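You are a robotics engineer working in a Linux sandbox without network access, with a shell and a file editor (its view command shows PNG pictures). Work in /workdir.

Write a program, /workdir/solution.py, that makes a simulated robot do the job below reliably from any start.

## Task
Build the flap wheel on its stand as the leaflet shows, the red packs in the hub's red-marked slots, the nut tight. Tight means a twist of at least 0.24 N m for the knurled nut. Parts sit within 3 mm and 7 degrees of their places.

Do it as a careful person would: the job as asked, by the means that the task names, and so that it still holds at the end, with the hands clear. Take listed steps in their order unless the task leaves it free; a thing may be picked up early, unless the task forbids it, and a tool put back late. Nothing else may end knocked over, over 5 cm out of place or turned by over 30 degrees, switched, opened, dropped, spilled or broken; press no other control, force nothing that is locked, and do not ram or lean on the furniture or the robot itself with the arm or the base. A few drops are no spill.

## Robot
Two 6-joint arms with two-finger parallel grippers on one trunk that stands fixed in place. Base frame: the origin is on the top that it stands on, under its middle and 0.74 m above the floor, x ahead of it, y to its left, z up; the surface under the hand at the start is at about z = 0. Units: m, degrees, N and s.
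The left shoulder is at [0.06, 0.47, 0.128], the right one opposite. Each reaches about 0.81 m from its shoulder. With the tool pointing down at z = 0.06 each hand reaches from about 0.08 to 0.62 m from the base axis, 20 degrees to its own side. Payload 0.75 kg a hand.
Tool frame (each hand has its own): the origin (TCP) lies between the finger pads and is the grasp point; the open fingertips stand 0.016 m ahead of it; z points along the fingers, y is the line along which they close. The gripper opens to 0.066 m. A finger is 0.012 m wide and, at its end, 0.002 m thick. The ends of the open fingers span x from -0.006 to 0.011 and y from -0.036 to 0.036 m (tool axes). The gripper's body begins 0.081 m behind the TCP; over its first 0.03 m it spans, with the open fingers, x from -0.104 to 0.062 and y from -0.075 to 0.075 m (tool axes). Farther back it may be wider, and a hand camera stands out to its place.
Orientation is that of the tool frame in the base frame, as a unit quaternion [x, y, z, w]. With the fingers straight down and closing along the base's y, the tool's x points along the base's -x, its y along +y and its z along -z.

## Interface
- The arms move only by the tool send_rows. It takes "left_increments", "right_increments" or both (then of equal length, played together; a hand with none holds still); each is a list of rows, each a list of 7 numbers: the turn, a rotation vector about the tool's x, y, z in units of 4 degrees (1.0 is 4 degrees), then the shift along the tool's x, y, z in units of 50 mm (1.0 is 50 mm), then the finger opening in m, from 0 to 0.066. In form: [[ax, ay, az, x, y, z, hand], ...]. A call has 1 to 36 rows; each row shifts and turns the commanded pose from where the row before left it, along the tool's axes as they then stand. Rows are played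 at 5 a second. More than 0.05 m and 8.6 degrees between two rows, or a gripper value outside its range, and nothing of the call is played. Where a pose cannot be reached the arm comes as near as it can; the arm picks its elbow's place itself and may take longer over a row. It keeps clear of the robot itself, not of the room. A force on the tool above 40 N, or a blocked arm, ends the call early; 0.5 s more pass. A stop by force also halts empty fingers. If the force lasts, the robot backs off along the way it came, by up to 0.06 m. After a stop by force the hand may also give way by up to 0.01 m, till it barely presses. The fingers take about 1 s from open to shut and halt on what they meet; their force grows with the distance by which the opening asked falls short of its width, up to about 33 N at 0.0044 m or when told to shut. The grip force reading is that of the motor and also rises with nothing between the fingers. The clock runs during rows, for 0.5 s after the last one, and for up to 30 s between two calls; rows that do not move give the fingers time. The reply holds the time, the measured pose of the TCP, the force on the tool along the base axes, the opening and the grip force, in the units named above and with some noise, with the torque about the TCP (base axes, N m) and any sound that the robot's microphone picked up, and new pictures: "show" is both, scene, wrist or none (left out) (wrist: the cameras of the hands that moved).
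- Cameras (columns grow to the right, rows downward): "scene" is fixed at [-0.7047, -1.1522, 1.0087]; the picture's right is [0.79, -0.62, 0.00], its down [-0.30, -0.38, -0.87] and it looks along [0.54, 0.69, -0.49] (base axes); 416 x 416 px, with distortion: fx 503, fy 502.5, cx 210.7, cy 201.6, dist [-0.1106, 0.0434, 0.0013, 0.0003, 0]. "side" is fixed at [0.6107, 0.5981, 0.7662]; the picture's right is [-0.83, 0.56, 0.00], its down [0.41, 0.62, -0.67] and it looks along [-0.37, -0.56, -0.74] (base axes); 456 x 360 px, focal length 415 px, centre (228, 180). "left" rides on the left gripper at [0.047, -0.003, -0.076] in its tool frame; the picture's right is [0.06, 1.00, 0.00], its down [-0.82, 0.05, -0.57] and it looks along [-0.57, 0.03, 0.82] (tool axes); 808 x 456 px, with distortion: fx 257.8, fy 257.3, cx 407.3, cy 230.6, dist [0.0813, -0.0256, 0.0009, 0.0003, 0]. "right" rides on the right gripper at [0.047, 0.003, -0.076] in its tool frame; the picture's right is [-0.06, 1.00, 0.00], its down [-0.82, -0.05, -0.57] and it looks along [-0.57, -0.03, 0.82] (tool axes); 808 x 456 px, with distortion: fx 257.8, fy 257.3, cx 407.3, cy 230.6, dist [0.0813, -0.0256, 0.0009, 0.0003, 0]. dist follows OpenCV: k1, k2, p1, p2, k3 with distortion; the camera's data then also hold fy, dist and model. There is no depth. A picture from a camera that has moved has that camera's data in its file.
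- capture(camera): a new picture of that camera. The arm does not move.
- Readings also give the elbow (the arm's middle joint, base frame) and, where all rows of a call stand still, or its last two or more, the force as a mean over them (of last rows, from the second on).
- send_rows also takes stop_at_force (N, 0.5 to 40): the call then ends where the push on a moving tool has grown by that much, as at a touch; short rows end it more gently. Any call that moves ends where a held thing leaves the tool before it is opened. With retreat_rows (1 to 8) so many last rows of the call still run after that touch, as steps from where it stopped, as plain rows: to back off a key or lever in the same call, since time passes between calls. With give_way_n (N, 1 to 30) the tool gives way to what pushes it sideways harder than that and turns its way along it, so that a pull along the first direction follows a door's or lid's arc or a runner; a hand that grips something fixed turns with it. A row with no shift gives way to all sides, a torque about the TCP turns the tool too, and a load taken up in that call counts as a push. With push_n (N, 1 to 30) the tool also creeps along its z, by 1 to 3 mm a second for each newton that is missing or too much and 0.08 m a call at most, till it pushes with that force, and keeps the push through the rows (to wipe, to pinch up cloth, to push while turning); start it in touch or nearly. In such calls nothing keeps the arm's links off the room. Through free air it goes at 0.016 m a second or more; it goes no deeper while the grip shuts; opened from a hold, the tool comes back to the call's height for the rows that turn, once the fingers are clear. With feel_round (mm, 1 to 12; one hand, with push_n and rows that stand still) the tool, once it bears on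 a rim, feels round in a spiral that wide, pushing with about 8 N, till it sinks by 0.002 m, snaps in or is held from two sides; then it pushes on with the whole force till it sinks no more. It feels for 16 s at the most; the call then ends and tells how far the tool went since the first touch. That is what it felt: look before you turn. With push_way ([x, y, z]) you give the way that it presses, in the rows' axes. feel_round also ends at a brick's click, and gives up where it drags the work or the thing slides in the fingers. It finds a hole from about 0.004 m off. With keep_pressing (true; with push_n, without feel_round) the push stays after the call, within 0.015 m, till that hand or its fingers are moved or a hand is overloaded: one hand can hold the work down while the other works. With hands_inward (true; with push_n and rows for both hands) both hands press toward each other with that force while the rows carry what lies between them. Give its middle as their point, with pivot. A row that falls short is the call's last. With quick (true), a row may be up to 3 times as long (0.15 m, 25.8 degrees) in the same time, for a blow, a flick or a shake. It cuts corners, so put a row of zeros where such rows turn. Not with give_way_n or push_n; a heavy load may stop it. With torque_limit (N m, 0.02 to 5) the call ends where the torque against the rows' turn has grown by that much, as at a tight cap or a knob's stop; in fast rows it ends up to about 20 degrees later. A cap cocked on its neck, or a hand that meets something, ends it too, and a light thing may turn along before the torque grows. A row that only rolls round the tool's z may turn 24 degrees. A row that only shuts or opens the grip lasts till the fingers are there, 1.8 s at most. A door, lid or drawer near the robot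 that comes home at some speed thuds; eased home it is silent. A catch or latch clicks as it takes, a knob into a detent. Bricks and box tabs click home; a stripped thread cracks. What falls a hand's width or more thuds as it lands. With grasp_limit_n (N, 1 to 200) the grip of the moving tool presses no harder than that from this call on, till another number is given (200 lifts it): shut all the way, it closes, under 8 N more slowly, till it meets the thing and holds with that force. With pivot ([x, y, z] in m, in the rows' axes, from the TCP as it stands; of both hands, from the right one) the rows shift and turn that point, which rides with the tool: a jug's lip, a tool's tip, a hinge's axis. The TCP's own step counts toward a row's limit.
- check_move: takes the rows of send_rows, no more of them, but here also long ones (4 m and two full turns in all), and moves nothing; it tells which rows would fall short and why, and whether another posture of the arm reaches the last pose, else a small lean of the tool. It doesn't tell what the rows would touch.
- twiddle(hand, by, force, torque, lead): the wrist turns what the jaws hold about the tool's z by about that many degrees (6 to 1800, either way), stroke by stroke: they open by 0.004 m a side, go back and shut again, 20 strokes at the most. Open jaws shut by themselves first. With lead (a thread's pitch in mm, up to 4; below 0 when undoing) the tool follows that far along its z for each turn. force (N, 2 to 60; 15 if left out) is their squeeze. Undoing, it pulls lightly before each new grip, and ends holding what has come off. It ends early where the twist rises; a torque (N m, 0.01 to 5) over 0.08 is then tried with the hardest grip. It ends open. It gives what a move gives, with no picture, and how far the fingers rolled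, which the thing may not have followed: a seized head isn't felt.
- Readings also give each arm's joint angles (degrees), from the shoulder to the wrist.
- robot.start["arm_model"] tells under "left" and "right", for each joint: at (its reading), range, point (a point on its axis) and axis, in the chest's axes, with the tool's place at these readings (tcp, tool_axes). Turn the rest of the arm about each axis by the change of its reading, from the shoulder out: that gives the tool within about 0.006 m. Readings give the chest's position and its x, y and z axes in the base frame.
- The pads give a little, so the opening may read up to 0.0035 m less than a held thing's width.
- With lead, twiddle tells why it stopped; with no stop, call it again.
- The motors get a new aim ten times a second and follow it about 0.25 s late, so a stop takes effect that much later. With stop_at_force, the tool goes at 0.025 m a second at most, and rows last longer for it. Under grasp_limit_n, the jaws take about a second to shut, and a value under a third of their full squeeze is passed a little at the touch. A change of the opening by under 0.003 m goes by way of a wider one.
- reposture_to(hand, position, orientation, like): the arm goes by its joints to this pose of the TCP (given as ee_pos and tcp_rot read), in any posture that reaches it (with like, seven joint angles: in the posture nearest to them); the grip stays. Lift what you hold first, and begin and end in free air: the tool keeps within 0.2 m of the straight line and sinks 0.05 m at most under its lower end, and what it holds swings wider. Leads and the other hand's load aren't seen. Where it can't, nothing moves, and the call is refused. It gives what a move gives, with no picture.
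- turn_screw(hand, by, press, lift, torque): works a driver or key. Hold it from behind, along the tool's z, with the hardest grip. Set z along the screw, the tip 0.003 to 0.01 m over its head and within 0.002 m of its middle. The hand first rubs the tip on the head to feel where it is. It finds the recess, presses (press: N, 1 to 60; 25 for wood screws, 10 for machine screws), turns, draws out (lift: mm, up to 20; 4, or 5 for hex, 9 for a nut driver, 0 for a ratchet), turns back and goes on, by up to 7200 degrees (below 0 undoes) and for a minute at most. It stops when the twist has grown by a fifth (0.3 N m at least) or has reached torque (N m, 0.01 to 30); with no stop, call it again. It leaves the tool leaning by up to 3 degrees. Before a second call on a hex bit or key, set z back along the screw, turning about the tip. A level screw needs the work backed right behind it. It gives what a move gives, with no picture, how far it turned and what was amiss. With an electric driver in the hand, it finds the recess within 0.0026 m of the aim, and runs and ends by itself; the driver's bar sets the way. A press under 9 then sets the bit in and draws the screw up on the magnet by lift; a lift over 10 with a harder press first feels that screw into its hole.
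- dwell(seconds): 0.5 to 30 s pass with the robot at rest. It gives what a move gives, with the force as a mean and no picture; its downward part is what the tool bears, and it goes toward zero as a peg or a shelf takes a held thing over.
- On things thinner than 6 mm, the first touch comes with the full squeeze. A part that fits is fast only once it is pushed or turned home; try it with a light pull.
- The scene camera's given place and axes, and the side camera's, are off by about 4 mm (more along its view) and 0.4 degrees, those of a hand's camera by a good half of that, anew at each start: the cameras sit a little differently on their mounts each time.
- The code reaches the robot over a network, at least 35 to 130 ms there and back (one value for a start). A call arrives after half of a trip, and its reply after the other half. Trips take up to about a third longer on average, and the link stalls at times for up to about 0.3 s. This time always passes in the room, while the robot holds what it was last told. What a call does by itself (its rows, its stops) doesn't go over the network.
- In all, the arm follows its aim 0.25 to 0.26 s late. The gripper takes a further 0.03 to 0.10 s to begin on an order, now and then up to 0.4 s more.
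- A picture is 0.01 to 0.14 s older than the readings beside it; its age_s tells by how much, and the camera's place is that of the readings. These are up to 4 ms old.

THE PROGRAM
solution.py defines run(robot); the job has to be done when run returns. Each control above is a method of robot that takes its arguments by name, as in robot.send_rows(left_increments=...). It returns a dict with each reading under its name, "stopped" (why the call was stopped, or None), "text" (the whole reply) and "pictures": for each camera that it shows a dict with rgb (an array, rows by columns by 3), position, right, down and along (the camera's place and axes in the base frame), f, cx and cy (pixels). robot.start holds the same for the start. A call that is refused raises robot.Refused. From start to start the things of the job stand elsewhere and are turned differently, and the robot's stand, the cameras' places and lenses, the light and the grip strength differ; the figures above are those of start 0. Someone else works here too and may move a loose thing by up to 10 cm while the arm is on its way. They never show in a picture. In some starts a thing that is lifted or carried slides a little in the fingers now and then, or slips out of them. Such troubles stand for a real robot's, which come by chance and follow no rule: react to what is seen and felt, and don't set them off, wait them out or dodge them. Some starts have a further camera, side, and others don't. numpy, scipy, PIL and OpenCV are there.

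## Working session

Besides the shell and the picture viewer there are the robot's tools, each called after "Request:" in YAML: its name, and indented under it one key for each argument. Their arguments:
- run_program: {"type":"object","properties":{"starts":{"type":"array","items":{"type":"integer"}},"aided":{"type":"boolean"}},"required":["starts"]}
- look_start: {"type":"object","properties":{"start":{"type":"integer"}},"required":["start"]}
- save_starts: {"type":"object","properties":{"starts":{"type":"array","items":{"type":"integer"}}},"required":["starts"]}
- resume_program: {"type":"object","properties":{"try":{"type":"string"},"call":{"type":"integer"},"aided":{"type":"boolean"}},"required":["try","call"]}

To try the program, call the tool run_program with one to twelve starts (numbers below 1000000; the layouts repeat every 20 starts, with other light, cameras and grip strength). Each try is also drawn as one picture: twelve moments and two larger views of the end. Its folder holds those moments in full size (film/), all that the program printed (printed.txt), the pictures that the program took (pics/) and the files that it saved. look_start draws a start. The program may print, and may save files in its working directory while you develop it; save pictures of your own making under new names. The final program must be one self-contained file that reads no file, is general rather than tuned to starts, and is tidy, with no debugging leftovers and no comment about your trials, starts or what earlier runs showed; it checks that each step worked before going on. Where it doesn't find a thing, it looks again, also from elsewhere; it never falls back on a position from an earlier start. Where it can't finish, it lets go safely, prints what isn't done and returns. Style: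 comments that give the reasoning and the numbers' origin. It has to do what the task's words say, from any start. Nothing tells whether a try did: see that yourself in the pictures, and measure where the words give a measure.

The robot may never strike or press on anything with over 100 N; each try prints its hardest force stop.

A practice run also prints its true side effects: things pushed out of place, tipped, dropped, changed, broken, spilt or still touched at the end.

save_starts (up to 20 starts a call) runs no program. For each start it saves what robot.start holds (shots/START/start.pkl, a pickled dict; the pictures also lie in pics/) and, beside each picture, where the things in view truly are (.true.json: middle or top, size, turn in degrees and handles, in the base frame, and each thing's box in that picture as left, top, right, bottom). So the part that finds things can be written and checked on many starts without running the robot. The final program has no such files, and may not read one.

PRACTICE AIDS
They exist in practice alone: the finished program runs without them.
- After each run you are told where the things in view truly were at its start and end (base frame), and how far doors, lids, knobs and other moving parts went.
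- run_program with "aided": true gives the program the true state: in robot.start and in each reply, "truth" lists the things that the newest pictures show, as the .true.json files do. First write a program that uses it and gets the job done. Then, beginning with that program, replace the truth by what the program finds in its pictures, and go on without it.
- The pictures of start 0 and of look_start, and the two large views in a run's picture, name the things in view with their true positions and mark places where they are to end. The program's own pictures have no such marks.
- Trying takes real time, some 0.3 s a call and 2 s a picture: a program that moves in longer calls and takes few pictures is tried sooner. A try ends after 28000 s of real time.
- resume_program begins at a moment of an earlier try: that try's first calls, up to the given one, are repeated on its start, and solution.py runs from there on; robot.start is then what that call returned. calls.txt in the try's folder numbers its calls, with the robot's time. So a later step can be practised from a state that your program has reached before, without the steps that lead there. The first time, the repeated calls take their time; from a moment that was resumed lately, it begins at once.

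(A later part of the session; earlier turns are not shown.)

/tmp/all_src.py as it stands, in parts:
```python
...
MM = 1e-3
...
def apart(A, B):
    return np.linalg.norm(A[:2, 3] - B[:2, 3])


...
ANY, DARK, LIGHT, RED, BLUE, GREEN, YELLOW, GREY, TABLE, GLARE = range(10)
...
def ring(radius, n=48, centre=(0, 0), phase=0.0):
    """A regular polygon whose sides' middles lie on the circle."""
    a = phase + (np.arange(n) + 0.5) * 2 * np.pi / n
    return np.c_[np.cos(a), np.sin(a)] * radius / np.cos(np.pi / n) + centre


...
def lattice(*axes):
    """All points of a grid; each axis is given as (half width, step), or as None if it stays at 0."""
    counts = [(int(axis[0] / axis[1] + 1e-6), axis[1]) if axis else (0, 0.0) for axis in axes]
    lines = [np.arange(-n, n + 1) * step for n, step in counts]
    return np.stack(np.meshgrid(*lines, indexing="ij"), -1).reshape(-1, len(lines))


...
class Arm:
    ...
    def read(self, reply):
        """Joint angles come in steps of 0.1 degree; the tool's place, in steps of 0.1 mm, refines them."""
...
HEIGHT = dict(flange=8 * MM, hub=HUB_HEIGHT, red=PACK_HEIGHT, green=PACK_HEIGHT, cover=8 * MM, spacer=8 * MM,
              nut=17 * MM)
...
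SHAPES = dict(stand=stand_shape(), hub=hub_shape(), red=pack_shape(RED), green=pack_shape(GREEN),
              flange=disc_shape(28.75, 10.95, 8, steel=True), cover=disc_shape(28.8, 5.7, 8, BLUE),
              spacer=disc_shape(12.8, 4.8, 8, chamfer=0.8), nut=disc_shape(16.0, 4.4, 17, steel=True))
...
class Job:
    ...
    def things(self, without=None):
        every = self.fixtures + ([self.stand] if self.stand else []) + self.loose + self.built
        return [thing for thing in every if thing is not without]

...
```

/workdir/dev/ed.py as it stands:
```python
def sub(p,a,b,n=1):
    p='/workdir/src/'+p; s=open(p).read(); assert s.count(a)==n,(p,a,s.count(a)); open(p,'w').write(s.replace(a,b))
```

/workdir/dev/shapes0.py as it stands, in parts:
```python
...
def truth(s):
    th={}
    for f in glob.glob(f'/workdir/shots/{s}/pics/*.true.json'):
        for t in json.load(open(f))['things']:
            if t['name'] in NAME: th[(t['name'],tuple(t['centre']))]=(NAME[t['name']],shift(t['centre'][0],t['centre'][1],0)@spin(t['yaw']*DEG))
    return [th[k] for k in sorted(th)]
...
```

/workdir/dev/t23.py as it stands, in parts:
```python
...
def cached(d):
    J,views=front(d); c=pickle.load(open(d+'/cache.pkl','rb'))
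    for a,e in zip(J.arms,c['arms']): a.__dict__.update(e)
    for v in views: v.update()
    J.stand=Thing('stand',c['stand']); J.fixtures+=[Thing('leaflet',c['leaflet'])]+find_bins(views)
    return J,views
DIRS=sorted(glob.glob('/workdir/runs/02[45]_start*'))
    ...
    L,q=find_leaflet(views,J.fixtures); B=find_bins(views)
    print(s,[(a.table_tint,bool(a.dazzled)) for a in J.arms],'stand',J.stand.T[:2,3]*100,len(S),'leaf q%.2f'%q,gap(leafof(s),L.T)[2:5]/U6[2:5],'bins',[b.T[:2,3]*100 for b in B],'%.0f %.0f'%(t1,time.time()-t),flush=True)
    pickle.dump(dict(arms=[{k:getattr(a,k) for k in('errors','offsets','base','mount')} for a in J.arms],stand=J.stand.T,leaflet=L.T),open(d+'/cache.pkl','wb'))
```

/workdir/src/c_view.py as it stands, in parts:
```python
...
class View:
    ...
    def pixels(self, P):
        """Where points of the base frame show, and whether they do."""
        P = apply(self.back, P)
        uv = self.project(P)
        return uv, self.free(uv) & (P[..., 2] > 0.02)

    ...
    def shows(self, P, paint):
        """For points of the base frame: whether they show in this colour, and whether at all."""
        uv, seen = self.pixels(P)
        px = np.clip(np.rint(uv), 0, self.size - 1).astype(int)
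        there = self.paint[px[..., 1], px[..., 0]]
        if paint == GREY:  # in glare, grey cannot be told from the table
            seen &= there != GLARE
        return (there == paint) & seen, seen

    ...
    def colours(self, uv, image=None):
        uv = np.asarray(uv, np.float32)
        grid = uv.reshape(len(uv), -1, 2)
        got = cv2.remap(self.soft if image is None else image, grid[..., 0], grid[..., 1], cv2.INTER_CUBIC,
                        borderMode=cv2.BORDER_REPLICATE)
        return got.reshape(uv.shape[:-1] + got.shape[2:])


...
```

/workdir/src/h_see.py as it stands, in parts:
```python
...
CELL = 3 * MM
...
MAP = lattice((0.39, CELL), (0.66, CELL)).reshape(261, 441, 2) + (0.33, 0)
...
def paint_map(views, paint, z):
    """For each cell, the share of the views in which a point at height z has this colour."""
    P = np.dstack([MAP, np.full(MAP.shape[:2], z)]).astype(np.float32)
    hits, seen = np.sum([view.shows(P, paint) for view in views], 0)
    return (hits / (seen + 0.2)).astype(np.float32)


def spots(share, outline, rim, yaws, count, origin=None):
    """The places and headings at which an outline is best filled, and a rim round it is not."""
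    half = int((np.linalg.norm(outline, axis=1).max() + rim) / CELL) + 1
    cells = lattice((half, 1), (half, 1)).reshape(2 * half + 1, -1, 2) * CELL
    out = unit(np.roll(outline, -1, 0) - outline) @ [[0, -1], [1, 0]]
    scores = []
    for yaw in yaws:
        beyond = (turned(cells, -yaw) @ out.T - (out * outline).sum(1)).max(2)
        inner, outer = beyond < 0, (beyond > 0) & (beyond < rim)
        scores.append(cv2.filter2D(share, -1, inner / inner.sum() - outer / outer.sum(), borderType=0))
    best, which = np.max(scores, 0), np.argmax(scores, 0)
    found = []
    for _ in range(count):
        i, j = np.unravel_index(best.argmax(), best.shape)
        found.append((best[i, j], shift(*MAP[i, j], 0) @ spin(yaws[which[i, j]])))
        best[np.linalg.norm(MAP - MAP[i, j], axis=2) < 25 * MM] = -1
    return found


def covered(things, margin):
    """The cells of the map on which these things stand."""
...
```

View /workdir/v/a.png

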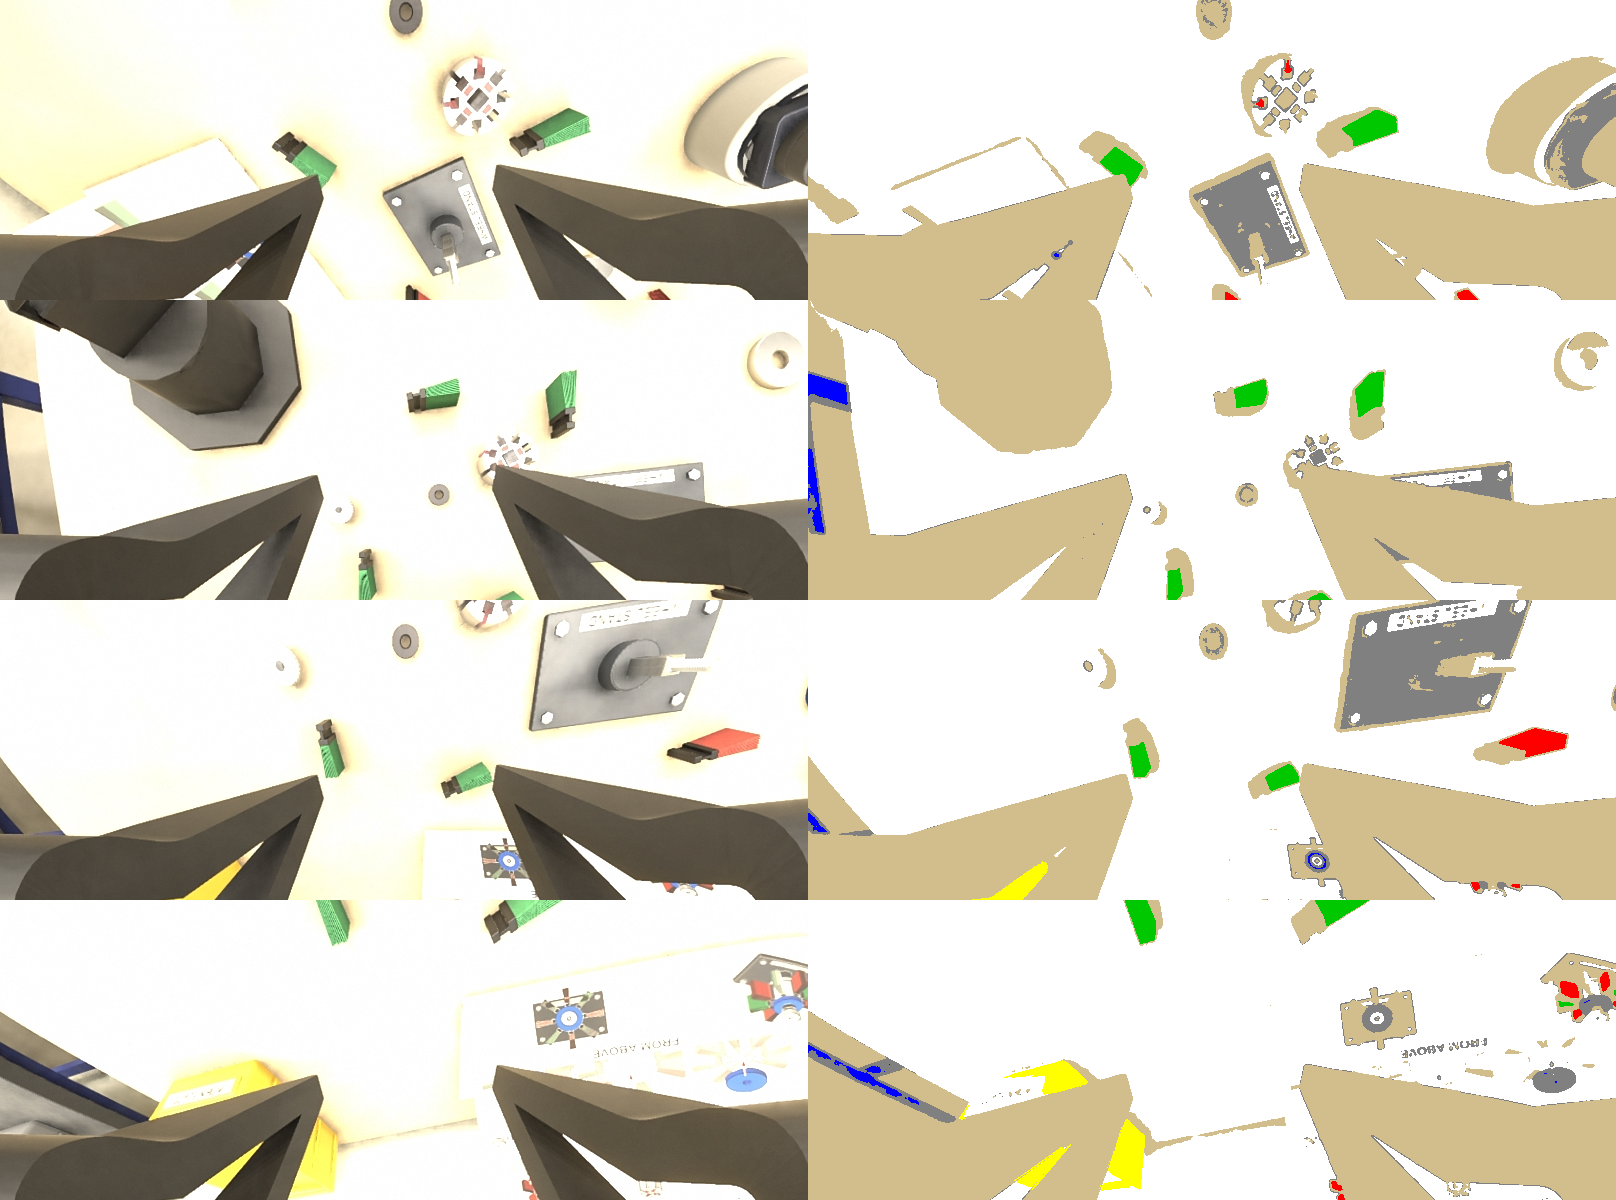

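```bash
cd /workdir && python - <<'EOF'
exec(open('/workdir/dev/ed.py').read())
sub('c_view.py','''        if paint == GREY:  # in glare, grey cannot be told from the table
''','''        if paint in (GREY, TABLE):  # in glare, the two cannot be told apart
''')
sub('h_see.py','''def spots(share, outline, rim, yaws, count, origin=None):
    """The places and headings at which an outline is best filled, and a rim round it is not."""
''','''def rim_map(views, radius, z):
    """For each cell, how well the edges at height z run round it in a circle; this needs no colours."""
    P = np.dstack([MAP, np.full(MAP.shape[:2], z)]).astype(np.float32)
    edges, count = 0, 0.5
    for view in views:
        uv, seen = view.pixels(P)
        flat = view.colours(uv)
        slope = (cv2.Sobel(flat, -1, 0, 1) + 1j * cv2.Sobel(flat, -1, 1, 0)) / (8 * (25 + flat.mean(2)))[..., None]
        doubled = (slope ** 2).sum(2)  # with its angle doubled, a step up counts like a step down
        seen = cv2.erode(seen.astype(np.uint8), np.ones((3, 3))) * (0.3 / np.linalg.norm(P - view.eye, axis=2)) ** 3
        edges, count = edges + seen * doubled / (np.abs(doubled) + 0.06 ** 2), count + seen
    half = int(radius / CELL) + 2
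    cells = lattice((half, 1), (half, 1)).reshape(2 * half + 1, -1, 2) @ (1, 1j)
    band = np.exp(-(np.abs(cells) - radius / CELL) ** 2 / 0.7 ** 2)
    circle = band / band.sum() * np.exp(2j * np.angle(cells))
    return sum(cv2.filter2D(part(edges / count), -1, part(circle), borderType=0) for part in (np.real, np.imag))


def spots(share, outline, rim, yaws, count, bonus=0.0):
    """The places and headings at which an outline is best filled, and a rim round it is not."""
''')
sub('h_see.py','best, which = np.max(scores, 0), np.argmax(scores, 0)','best, which = np.max(scores, 0) + bonus, np.argmax(scores, 0)')
EOF
sed -i "s/gap(leafof(s),L.T)\[2:5\]\/U6\[2:5\]/(gap(leafof(s),L.T)[2:5]\/U6[2:5] if leafof(s) is not None else '-')/" dev/t23.py
export OMP_NUM_THREADS=1; (python dev/t23.py 0 2 > /tmp/o0 2>&1 & python dev/t23.py 1 2 > /tmp/o1 2>&1; wait); cat /tmp/o0 /tmp/o1 | sed 's/array//g;s/, dtype=float32//g' | sed 's/\[((.*)\] stand/stand/'
cat > dev/t25.py <<'EOF'
__name__='x'
exec(open('/workdir/dev/t23.py').read())
for d in DIRS[int(sys.argv[1])::int(sys.argv[2])]:
    s=int(d.split('start')[1]); J,views=cached(d); tr=truth(s); taken=covered(J.things(),0); o=[]
    for kind in ('flange','hub','spacer','nut'):
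        T=[T for k,T in tr if k==kind][0]; r=SHAPES[kind].radius
        share=paint_map(views,GREY,HEIGHT[kind])*~taken; rim=rim_map(views,r,HEIGHT[kind])*~taken
        for name,sh,b in (('c',share,0),('r',share*0,rim),('s',share,2*rim)):
            S=spots(sh,ring(r,16),9*MM,[0],12,b); k=[i for i,(q,X) in enumerate(S) if apart(X,T)<.018]
            o.append('%s%d/%.2f'%(name if name!='c' else '| '+kind[0]+' c',k[0],S[k[0]][0]) if k else name+'--')
    print(s,*o,flush=True)
EOF
(python dev/t25.py 0 2 > /tmp/o0 2>&1 & python dev/t25.py 1 2 > /tmp/o1 2>&1; wait); cat /tmp/o0 /tmp/o1
```

```text
14 stand [30.10 -1.35] 8 leaf q0.07 [46.41 76.23 -283.23] bins [([59.25, -57.75])] 5 7
39 stand [24.96 -6.01] 8 leaf q0.57 [0.66 9.09 -1.11] bins [([57.15, -60.15])] 6 7
51 stand [24.67 9.11] 8 leaf q0.53 - bins [([57.15, -49.95])] 5 7
69 stand [29.60 -1.36] 7 leaf q0.62 [-0.22 6.20 -5.60] bins [([59.10, -57.75])] 5 7
90 stand [29.83 -0.97] 8 leaf q0.67 [0.41 9.17 -1.30] bins [([59.40, -57.45])] 6 7
22 stand [29.32 -0.76] 9 leaf q0.61 [0.29 3.26 3.42] bins [([59.25, -57.15])] 6 8
26 stand [24.75 8.94] 11 leaf q0.59 [-0.51 6.44 -1.95] bins [([56.85, -51.90])] 7 9
35 stand [19.63 -0.86] 8 leaf q0.56 [-0.02 4.42 3.35] bins [([53.85, -57.45])] 5 7
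37 stand [24.16 3.96] 11 leaf q0.59 - bins [([56.55, -55.20])] 6 8
47 stand [29.88 -1.84] 9 leaf q0.58 [-1.62 10.58 -13.15] bins [([58.80, -58.35])] 6 7
21 stand [29.55 9.42] 10 leaf q0.57 [0.60 4.81 6.64] bins [([59.55, -49.80])] 6 7
44 stand [23.76 -0.74] 7 leaf q0.50 [0.49 -3.43 4.70] bins [([56.70, -57.30])] 5 7
60 stand [29.31 8.83] 11 leaf q0.56 [-0.08 3.04 -2.09] bins [([58.95, -51.15])] 7 8
83 stand [30.30 -1.23] 8 leaf q0.54 [0.33 12.09 -4.76] bins [([59.55, -57.90])] 5 7
93 stand [29.11 4.11] 8 leaf q0.64 [0.64 0.24 2.79] bins [([59.25, -54.90])] 5 7
25 stand [24.68 -5.81] 9 leaf q0.60 [1.21 5.92 5.71] bins [([57.30, -59.85])] 5 7
32 stand [29.11 -1.51] 8 leaf q0.59 [-0.92 -0.28 -8.05] bins [([58.50, -58.05])] 5 7
36 stand [24.63 4.09] 9 leaf q0.57 - bins [([57.15, -54.90])] 6 7
38 stand [24.10 4.06] 9 leaf q0.55 [-0.01 -0.61 0.42] bins [([56.55, -55.35])] 6 8
68 stand [29.54 -0.94] 10 leaf q0.61 [-0.29 4.53 0.68] bins [([59.11, -57.65])] 6 8
14 | f c0/0.66 r1/0.73 s0/2.13 | h c0/0.73 r2/0.26 s0/1.24 c-- r0/0.80 s0/1.85 | n c0/0.74 r1/0.37 s0/1.48
39 | f c0/0.72 r1/0.59 s0/1.89 | h c0/0.78 r-- s0/1.26 | s c0/0.58 r0/0.80 s0/2.18 | n c0/0.87 r0/0.62 s0/2.10
51 | f c0/0.79 r1/0.62 s0/2.01 | h c0/0.78 r2/0.28 s0/1.34 | s c3/0.51 r2/0.45 s1/1.41 | n c0/0.86 r0/0.72 s0/2.30
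69 | f c0/0.80 r1/0.73 s0/2.26 | h c0/0.81 r1/0.36 s0/1.52 | s c0/0.71 r0/0.81 s0/2.33 | n c0/0.85 r0/0.72 s0/2.29
90 | f c0/0.81 r1/0.80 s0/2.41 | h c0/0.81 r3/0.30 s0/1.41 | s c0/0.67 r0/0.80 s0/2.27 | n c0/0.78 r1/0.52 s0/1.81
22 | f c0/0.78 r1/0.79 s0/2.36 | h c0/0.78 r-- s0/1.35 | s c0/0.64 r1/0.63 s0/1.90 | n c0/0.82 r0/0.80 s0/2.43
26 | f c0/0.77 r1/0.77 s0/2.32 | h c0/0.79 r2/0.35 s0/1.49 | s c0/0.70 r0/0.79 s0/2.28 | n c0/0.80 r0/0.69 s0/2.16
35 | f c0/0.83 r1/0.78 s0/2.39 | h c0/0.77 r-- s0/1.32 | s c0/0.70 r0/0.78 s0/2.26 | n c0/0.82 r0/0.82 s0/2.47
37 | f c0/0.78 r1/0.77 s0/2.31 | h c0/0.79 r2/0.33 s0/1.44 | s c0/0.63 r0/0.83 s0/2.29 | n c0/0.84 r0/0.79 s0/2.42
47 | f c0/0.78 r1/0.72 s0/2.22 | h c0/0.80 r4/0.28 s0/1.36 | s c0/0.71 r0/0.82 s0/2.32 | n c0/0.87 r0/0.58 s0/2.03
21 | f c0/0.76 r1/0.74 s0/2.23 | h c0/0.79 r2/0.36 s0/1.51 | s c0/0.73 r0/0.68 s0/2.05 | n c0/0.84 r0/0.52 s0/1.87
44 | f c0/0.78 r1/0.69 s0/2.17 | h c0/0.78 r2/0.29 s0/1.36 | s c0/0.60 r0/0.85 s0/2.29 | n c0/0.83 r0/0.64 s0/2.11
60 | f c0/0.75 r1/0.67 s0/2.09 | h c0/0.80 r-- s0/1.30 | s c0/0.65 r0/0.72 s0/2.09 | n c0/0.82 r0/0.74 s0/2.29
83 | f c0/0.81 r1/0.68 s0/2.17 | h c0/0.81 r2/0.32 s0/1.45 | s c0/0.61 r0/0.76 s0/2.14 | n c0/0.79 r0/0.72 s0/2.22
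93 | f c0/0.79 r1/0.58 s0/1.96 | h c0/0.74 r2/0.30 s0/1.34 | s c0/0.70 r0/0.74 s0/2.17 | n c0/0.82 r0/0.59 s0/2.00
25 | f c0/0.80 r1/0.72 s0/2.24 | h c0/0.73 r1/0.31 s0/1.35 | s c0/0.72 r0/0.79 s0/2.31 | n c0/0.87 r1/0.57 s0/2.02
32 | f c0/0.84 r1/0.63 s0/2.09 | h c0/0.74 r-- s0/1.22 | s c0/0.64 r0/0.75 s0/2.13 | n c0/0.78 r0/0.62 s0/2.01
36 | f c0/0.82 r1/0.82 s0/2.45 | h c0/0.83 r3/0.31 s0/1.46 | s c0/0.69 r0/0.76 s0/2.21 | n c0/0.85 r0/0.83 s0/2.52
38 | f c0/0.81 r1/0.77 s0/2.35 | h c0/0.80 r3/0.29 s0/1.39 | s c0/0.72 r0/0.79 s0/2.31 | n c0/0.86 r0/0.72 s0/2.31
68 | f c0/0.82 r1/0.73 s0/2.29 | h c0/0.80 r-- s0/1.27 | s c0/0.71 r0/0.84 s0/2.38 | n c0/0.82 r0/0.72 s0/2.27
```

```bash
cd /workdir && ls && wc -l src/*.py dev/*.py && cat src/a_geom.py src/b_shape.py src/c_view.py
```

```text
dev
pics
runs
shots
solution.py
src
start0
v
    85 src/a_geom.py
    91 src/b_shape.py
   162 src/c_view.py
    92 src/d_fit.py
   238 src/e_arm.py
   114 src/f_parts.py
    80 src/g_room.py
   243 src/h_see.py
   107 src/i_plan.py
   260 src/j_job.py
   249 src/k_do.py
    18 dev/an1.py
    15 dev/an10.py
    24 dev/an2.py
     5 dev/an3.py
    13 dev/an4.py
     7 dev/an5.py
     6 dev/an6.py
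     9 dev/an7.py
    18 dev/an8.py
    18 dev/an9.py
    45 dev/base.py
    13 dev/bund.py
    49 dev/bund2.py
     2 dev/ed.py
    55 dev/fing.py
     9 dev/fing2.py
    21 dev/full.py
    77 dev/harness.py
    25 dev/kin0.py
    23 dev/lib.py
    17 dev/mont.py
     8 dev/plot.py
    17 dev/pv.py
    21 dev/reg.py
    16 dev/replay.py
    13 dev/run1.py
    19 dev/run2.py
    23 dev/run3.py
     6 dev/run_survey.py
    19 dev/servo_run.py
    61 dev/shapes0.py
    11 dev/sum.py
    19 dev/survey_run.py
    20 dev/sv.py
     9 dev/t1.py
    31 dev/t10.py
    23 dev/t11.py
    20 dev/t12.py
    14 dev/t13.py
     9 dev/t14.py
    21 dev/t15.py
    10 dev/t16.py
    10 dev/t17.py
     9 dev/t18.py
    26 dev/t19.py
    12 dev/t2.py
    22 dev/t20.py
    27 dev/t21.py
    26 dev/t22.py
    28 dev/t23.py
    15 dev/t24.py
    11 dev/t25.py
     7 dev/t3.py
    40 dev/t4.py
    29 dev/t5.py
    18 dev/t6.py
    16 dev/t7.py
    31 dev/t8.py
     1 dev/t9.py
  2908 total
from functools import cached_property

import cv2
import numpy as np
from scipy.optimize import least_squares
from scipy.spatial.transform import Rotation

MM = 1e-3
DEG = np.pi / 180
HANDS = ("left", "right")
UP = np.array([0.0, 0.0, 1.0])


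# ---------------------------------------------------------------- poses (4 x 4 matrices)

def pose(rot=None, pos=(0, 0, 0)):
    T = np.eye(4)
    if rot is not None:
        T[:3, :3] = rot
    T[:3, 3] = pos
    return T


def inv(T):
    return pose(T[:3, :3].T, -T[:3, :3].T @ T[:3, 3])


def turn(vec):
    return cv2.Rodrigues(np.array(vec, float))[0]


def turn_vec(R):
    return Rotation.from_matrix(R[:3, :3]).as_rotvec()


def shift(x, y, z):
    return pose(None, (x, y, z))


def spin(angle):
    return pose(turn((0, 0, angle)))


def nudge(v):
    """A small motion from six numbers: rotation vector, then shift."""
    return pose(turn(v[:3]), v[3:6])


def gap(A, B):
    """The six numbers that take A to B, in A's own axes."""
    D = inv(A) @ B
    return np.r_[turn_vec(D), D[:3, 3]]


def apply(T, P):
    return np.asarray(P, float) @ T[:3, :3].T + T[:3, 3]


def unit(v):
    v = np.asarray(v, float)
    return v / np.maximum(np.linalg.norm(v, axis=-1, keepdims=True), 1e-12)


def wrap(angle, period=2 * np.pi):
    return (angle + period / 2) % period - period / 2


def heading(T):
    return np.arctan2(T[1, 0], T[0, 0])


def level(T, z=0.0):
    """The upright pose at height z with the same place and heading."""
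    return shift(T[0, 3], T[1, 3], z) @ spin(heading(T))


def apart(A, B):
    return np.linalg.norm(A[:2, 3] - B[:2, 3])


def lean(T):
    """Angle between a frame's z axis and the vertical."""
    return np.arccos(np.clip(T[2, 2], -1, 1))


# ---------------------------------------------------------------- edge models

ANY, DARK, LIGHT, RED, BLUE, GREEN, YELLOW, GREY, TABLE, GLARE = range(10)
# What lies on an edge's inner side, as a direction in RGB in which the colour must step.
CUES = np.array([[0, 0, 0], [-1, -1, -1], [1, 1, 1], [1.4, -1.1, -0.3], [-1.1, -0.3, 1.4], [-1.3, 1.3, 0]]) / 1.8


class Shape:
    """Points along a thing's edges, and the convex solids with which it hides what lies behind."""

    def __init__(self, spacing):
        self.spacing = spacing
        self.rows = []
        self.solids = []
        self.bore = 0.0  # radius of a hole along the z axis

    def edge(self, a, b, face, other, inward, cue=ANY, smooth=False, density=1):
        """An edge shows if one of its two faces does; a smooth one only as an outline."""
        a, b = np.asarray(a, float), np.asarray(b, float)
        n = max(1, int(np.linalg.norm(b - a) / self.spacing * density + 0.37))
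        for t in (np.arange(n) + 0.5) / n:
            self.rows.append(np.r_[a + t * (b - a), unit(b - a), face, other, inward, cue, smooth])

    def outline(self, points, z, cue=ANY, closed=True):
        """A figure on a level face; it runs anticlockwise round the side that the cue describes."""
        points = np.asarray(points, float)
        for a, b in list(zip(points, np.roll(points, -1, 0)))[:None if closed else -1]:
            inward = np.cross(UP, np.r_[unit(b - a), 0])
            self.edge(np.r_[a, z], np.r_[b, z], UP, UP, inward, cue)

    def solid(self, points, z0, z1):
        points = np.asarray(points, float)
        along = unit(np.roll(points, -1, 0) - points)
        out = np.c_[along[:, 1], -along[:, 0], np.zeros(len(points))]
        self.solids.append((np.vstack([out, UP, -UP]), np.r_[(out[:, :2] * points).sum(1), z1, -z0]))
        return out

    def prism(self, points, z0, z1, cue=ANY, smooth=False, rims=(True, True), sides=True, skip=(), fine=()):
        """An upright convex prism; the cue holds where an edge is part of its outline. Fine sides get more points."""
        points = np.asarray(points, float)
        out = self.solid(points, z0, z1)
        for i, (a, b) in enumerate(zip(points, np.roll(points, -1, 0))):
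            for drawn, z, cap in zip(rims, (z0, z1), (-UP, UP)):
                if drawn and i not in skip:
                    self.edge(np.r_[a, z], np.r_[b, z], cap, out[i], -cap - out[i], cue, False, 1 + (i in fine))
            if sides:
                self.edge(np.r_[a, z0], np.r_[a, z1], out[i - 1], out[i], -out[i - 1] - out[i], cue, smooth)

    def done(self):
        rows = np.array(self.rows)
        self.P, self.along, self.face, self.other, self.inward = (rows[:, i:i + 3] for i in range(0, 15, 3))
        self.cue, self.smooth = rows[:, 15].astype(int), rows[:, 16] > 0
        self.radius = np.linalg.norm(self.P[:, :2], axis=1).max()
        self.height = self.P[:, 2].max()
        return self

    def distance(self, P):
        """How far the nearest of the points P is from the solids; a little short of the truth at corners."""
        return min((P @ A.T - b).max(1).min() for A, b in self.solids)

    def hides(self, P, eye, margin):
        """Which of the points P are hidden from the eye by the solids, grown by the margin."""
        hidden = np.zeros(len(P), bool)
        for A, b in self.solids:
            height = P @ A.T - (b + margin)
            rate = (eye - P) @ A.T
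            rate[np.abs(rate) < 1e-12] = 1e-12
            t = -height / rate
            enter = np.where(rate < 0, t, 0).max(1)
            leave = np.where(rate > 0, t, 1).min(1)
            hidden |= np.maximum(enter, 0) < np.minimum(leave, 1)
        if self.bore:
            t = np.clip((np.array([[0], [self.height]]) - P[:, 2]) / (eye[2] - P[:, 2] + 1e-12), 0, 1)
            hidden &= (np.linalg.norm((P + t[..., None] * (eye - P))[..., :2], axis=2) > self.bore - margin).any(0)
        return hidden


def ring(radius, n=48, centre=(0, 0), phase=0.0):
    """A regular polygon whose sides' middles lie on the circle."""
    a = phase + (np.arange(n) + 0.5) * 2 * np.pi / n
    return np.c_[np.cos(a), np.sin(a)] * radius / np.cos(np.pi / n) + centre


def box(x0, x1, y0, y1):
    return np.array([[x0, y0], [x1, y0], [x1, y1], [x0, y1]], float)


def turned(points, angle):
    return np.asarray(points) @ turn((0, 0, angle))[:2, :2].T


# ---------------------------------------------------------------- pictures

CLIPPED = 248  # a colour channel tells nothing from here up


def tint(colours):
    """Log ratios red to green and blue to green: they hold in light and shade."""
    logs = np.log(colours + 10)
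    return logs[..., ::2] - logs[..., 1:2]


class View:
    """One picture of a hand's camera."""

    def __init__(self, arm, picture):
        self.arm, self.q, self.opening = arm, arm.q, arm.width
        self.rgb = np.ascontiguousarray(picture["rgb"])
        self.soft = cv2.GaussianBlur(self.rgb.astype(np.float32), (0, 0), 0.6)
        self.f = np.array([picture["f"], picture.get("fy", picture["f"])])
        self.c = np.array([picture["cx"], picture["cy"]])
        self.dist = np.array(picture.get("dist", np.zeros(5)), float)
        self.size = np.array(self.rgb.shape[1::-1])
        self.blocked = np.zeros(self.rgb.shape[:2], bool)
        self.update()

    def update(self):
        """Takes over what is now known of the arm."""
        self.tool = self.arm.tool(self.q)
        self.back = inv(self.tool @ self.arm.mount)  # from the base frame to the camera's
        self.eye = inv(self.back)[:3, 3]

    def pixels(self, P):
        """Where points of the base frame show, and whether they do."""
        P = apply(self.back, P)
        uv = self.project(P)
        return uv, self.free(uv) & (P[..., 2] > 0.02)

    @cached_property
    def paint(self):
        """Each pixel's kind of colour. The limits lie halfway from the table's tint to the things'."""
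        red, blue = (tint(self.soft) - self.arm.table_tint).transpose(2, 0, 1)
        glare = self.arm.dazzled & (self.soft[..., 1] > CLIPPED)
        return np.select([blue > 0.5, red < -0.3, blue < -0.5, glare, red > 0.3, blue > 0.085],
                         [BLUE, GREEN, YELLOW, GLARE, RED, GREY], TABLE).astype(np.uint8)

    def shows(self, P, paint):
        """For points of the base frame: whether they show in this colour, and whether at all."""
        uv, seen = self.pixels(P)
        px = np.clip(np.rint(uv), 0, self.size - 1).astype(int)
        there = self.paint[px[..., 1], px[..., 0]]
        if paint in (GREY, TABLE):  # in glare, the two cannot be told apart
            seen &= there != GLARE
        return (there == paint) & seen, seen

    def project(self, P):
        z = np.maximum(P[..., 2], 1e-3)
        x, y = P[..., 0] / z, P[..., 1] / z
        k1, k2, p1, p2, k3 = self.dist
        r2 = np.minimum(x * x + y * y, 3.2)  # the lens polynomial folds back beyond the picture's corners
        k = 1 + r2 * (k1 + r2 * (k2 + r2 * k3))
        u = x * k + 2 * p1 * x * y + p2 * (r2 + 2 * x * x)
        v = y * k + p1 * (r2 + 2 * y * y) + 2 * p2 * x * y
        return np.stack([u, v], -1) * self.f + self.c

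    def rays(self, uv):
        uv = np.asarray(uv, float)
        ray = np.concatenate([(uv - self.c) / self.f, np.ones(uv.shape[:-1] + (1,))], -1)
        for _ in range(8):
            ray[..., :2] += 0.9 * (uv - self.project(ray)) / self.f
        return ray

    def free(self, uv, border=3):
        """Which pixels lie in the picture and are not covered by the fingers."""
        inside = ((uv > border) & (uv < self.size - 1 - border)).all(-1)
        px = np.clip(np.rint(uv), 0, self.size - 1).astype(int)
        return inside & ~self.blocked[px[..., 1], px[..., 0]]

    def colours(self, uv, image=None):
        uv = np.asarray(uv, np.float32)
        grid = uv.reshape(len(uv), -1, 2)
        got = cv2.remap(self.soft if image is None else image, grid[..., 0], grid[..., 1], cv2.INTER_CUBIC,
                        borderMode=cv2.BORDER_REPLICATE)
        return got.reshape(uv.shape[:-1] + got.shape[2:])


class Edges:
    """The edge points of a shape that a view can see, with the shape at T in the camera's frame."""

    def __init__(self, view, shape, T, others=()):
        eye = inv(T)[:3, 3]
        sight = unit(eye - shape.P)
        a, b = (shape.face * sight).sum(1), (shape.other * sight).sum(1)
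        rim = a * b < 0
        keep = np.where(shape.smooth, rim, np.maximum(a, b) > 0.02)
        keep &= np.abs((shape.along * sight).sum(1)) < 0.995
        Pc = apply(T, shape.P)
        keep &= (Pc[:, 2] > 0.02) & view.free(view.project(Pc))
        index = np.flatnonzero(keep)
        index = index[~shape.hides(shape.P[index], eye, -0.15 * MM)]
        for other, To in others:
            back = inv(To)
            index = index[~other.hides(apply(back, Pc[index]), back[:3, 3], 0.4 * MM)]
        self.view, self.index = view, index
        self.P, self.along, self.inward = shape.P[index], shape.along[index], shape.inward[index]
        flat = (shape.face[index] * shape.other[index]).sum(1) > 0.999
        self.cue = np.where(rim[index] | flat, shape.cue[index], ANY)
        if len(shape.solids) > 1:  # a dark piece need not be darker than another piece behind it
            beside = self.P - 0.5 * MM * unit(self.inward)
            self.cue[(self.cue == DARK) & shape.hides(eye + 3 * (beside - eye), eye, 0)] = ANY

    def __len__(self):
        return len(self.index)

    def layout(self, T):
        """Pixel places, and the unit normals that point to the edges' inner side."""
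        def at(P):
            return self.view.project(apply(T, P))
        uv = at(self.P)
        along = unit(at(self.P + 1e-4 * self.along) - uv)
        normal = np.c_[-along[:, 1], along[:, 0]]
        side = ((at(self.P + 1e-4 * self.inward) - uv) * normal).sum(1)
        return uv, normal * np.where(side < 0, -1, 1)[:, None]

    def profile(self, T, reach):
        """Edge strength along each normal, every half pixel."""
        uv, normal = self.layout(T)
        along = np.c_[normal[:, 1], -normal[:, 0]]
        steps = np.arange(-2 * reach - 2, 2 * reach + 3) / 2
        grid = uv[:, None, None] + steps[None, :, None, None] * normal[:, None, None] \
            + np.array([-1.0, 0, 1.0])[None, None, :, None] * along[:, None, None]
        colour = self.view.colours(grid).mean(2)
        slope = colour[:, 2:] - colour[:, :-2]
        signed = np.einsum("nsc,nc->ns", slope, CUES[self.cue])
        size = np.where(self.cue[:, None] == ANY, np.linalg.norm(slope, axis=2), np.maximum(signed, 0))
        # Steps count relative to the brightness, so that black on black shows as well as grey on white.
        return uv, normal, steps[1:-1], size, 25 + colour[:, 1:-1].mean(2)

    def match(self, T, reach):
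        """Looks along each normal for the likeliest edge; keeps it as a line in the picture."""
        if not len(self):
            self.normal, self.offset, self.weight = np.zeros((0, 2)), np.zeros(0), np.zeros(0)
            return self
        uv, self.normal, steps, size, brightness = self.profile(T, reach)
        peak = (size[:, 1:-1] >= size[:, :-2]) & (size[:, 1:-1] > size[:, 2:])
        contrast = (size / brightness)[:, 1:-1]
        worth = np.where(peak, contrast / (contrast + 0.12) * np.exp(-0.5 * (steps[1:-1] / (0.75 * reach)) ** 2), 0)
        rows, best = np.arange(len(uv)), worth.argmax(1)
        lo, mid, hi = (size[rows, best + k] for k in range(3))
        found = steps[best + 1] + np.clip(0.25 * (lo - hi) / np.minimum(lo - 2 * mid + hi, -1e-9), -0.25, 0.25)
        strength = np.where(worth[rows, best] > 0, contrast[rows, best], 0)
        self.weight = strength ** 2 / (strength ** 2 + 0.07 ** 2)
        self.offset = (uv * self.normal).sum(1) + found
        return self

    def misses(self, T):
        return (self.view.project(apply(T, self.P)) * self.normal).sum(1) - self.offset

    def support(self, T, tolerance=0.7):
        """For each point, how well an edge of the picture bears it out (0 to 1)."""
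        return self.weight * np.exp(-0.5 * (self.misses(T) / tolerance) ** 2)
```

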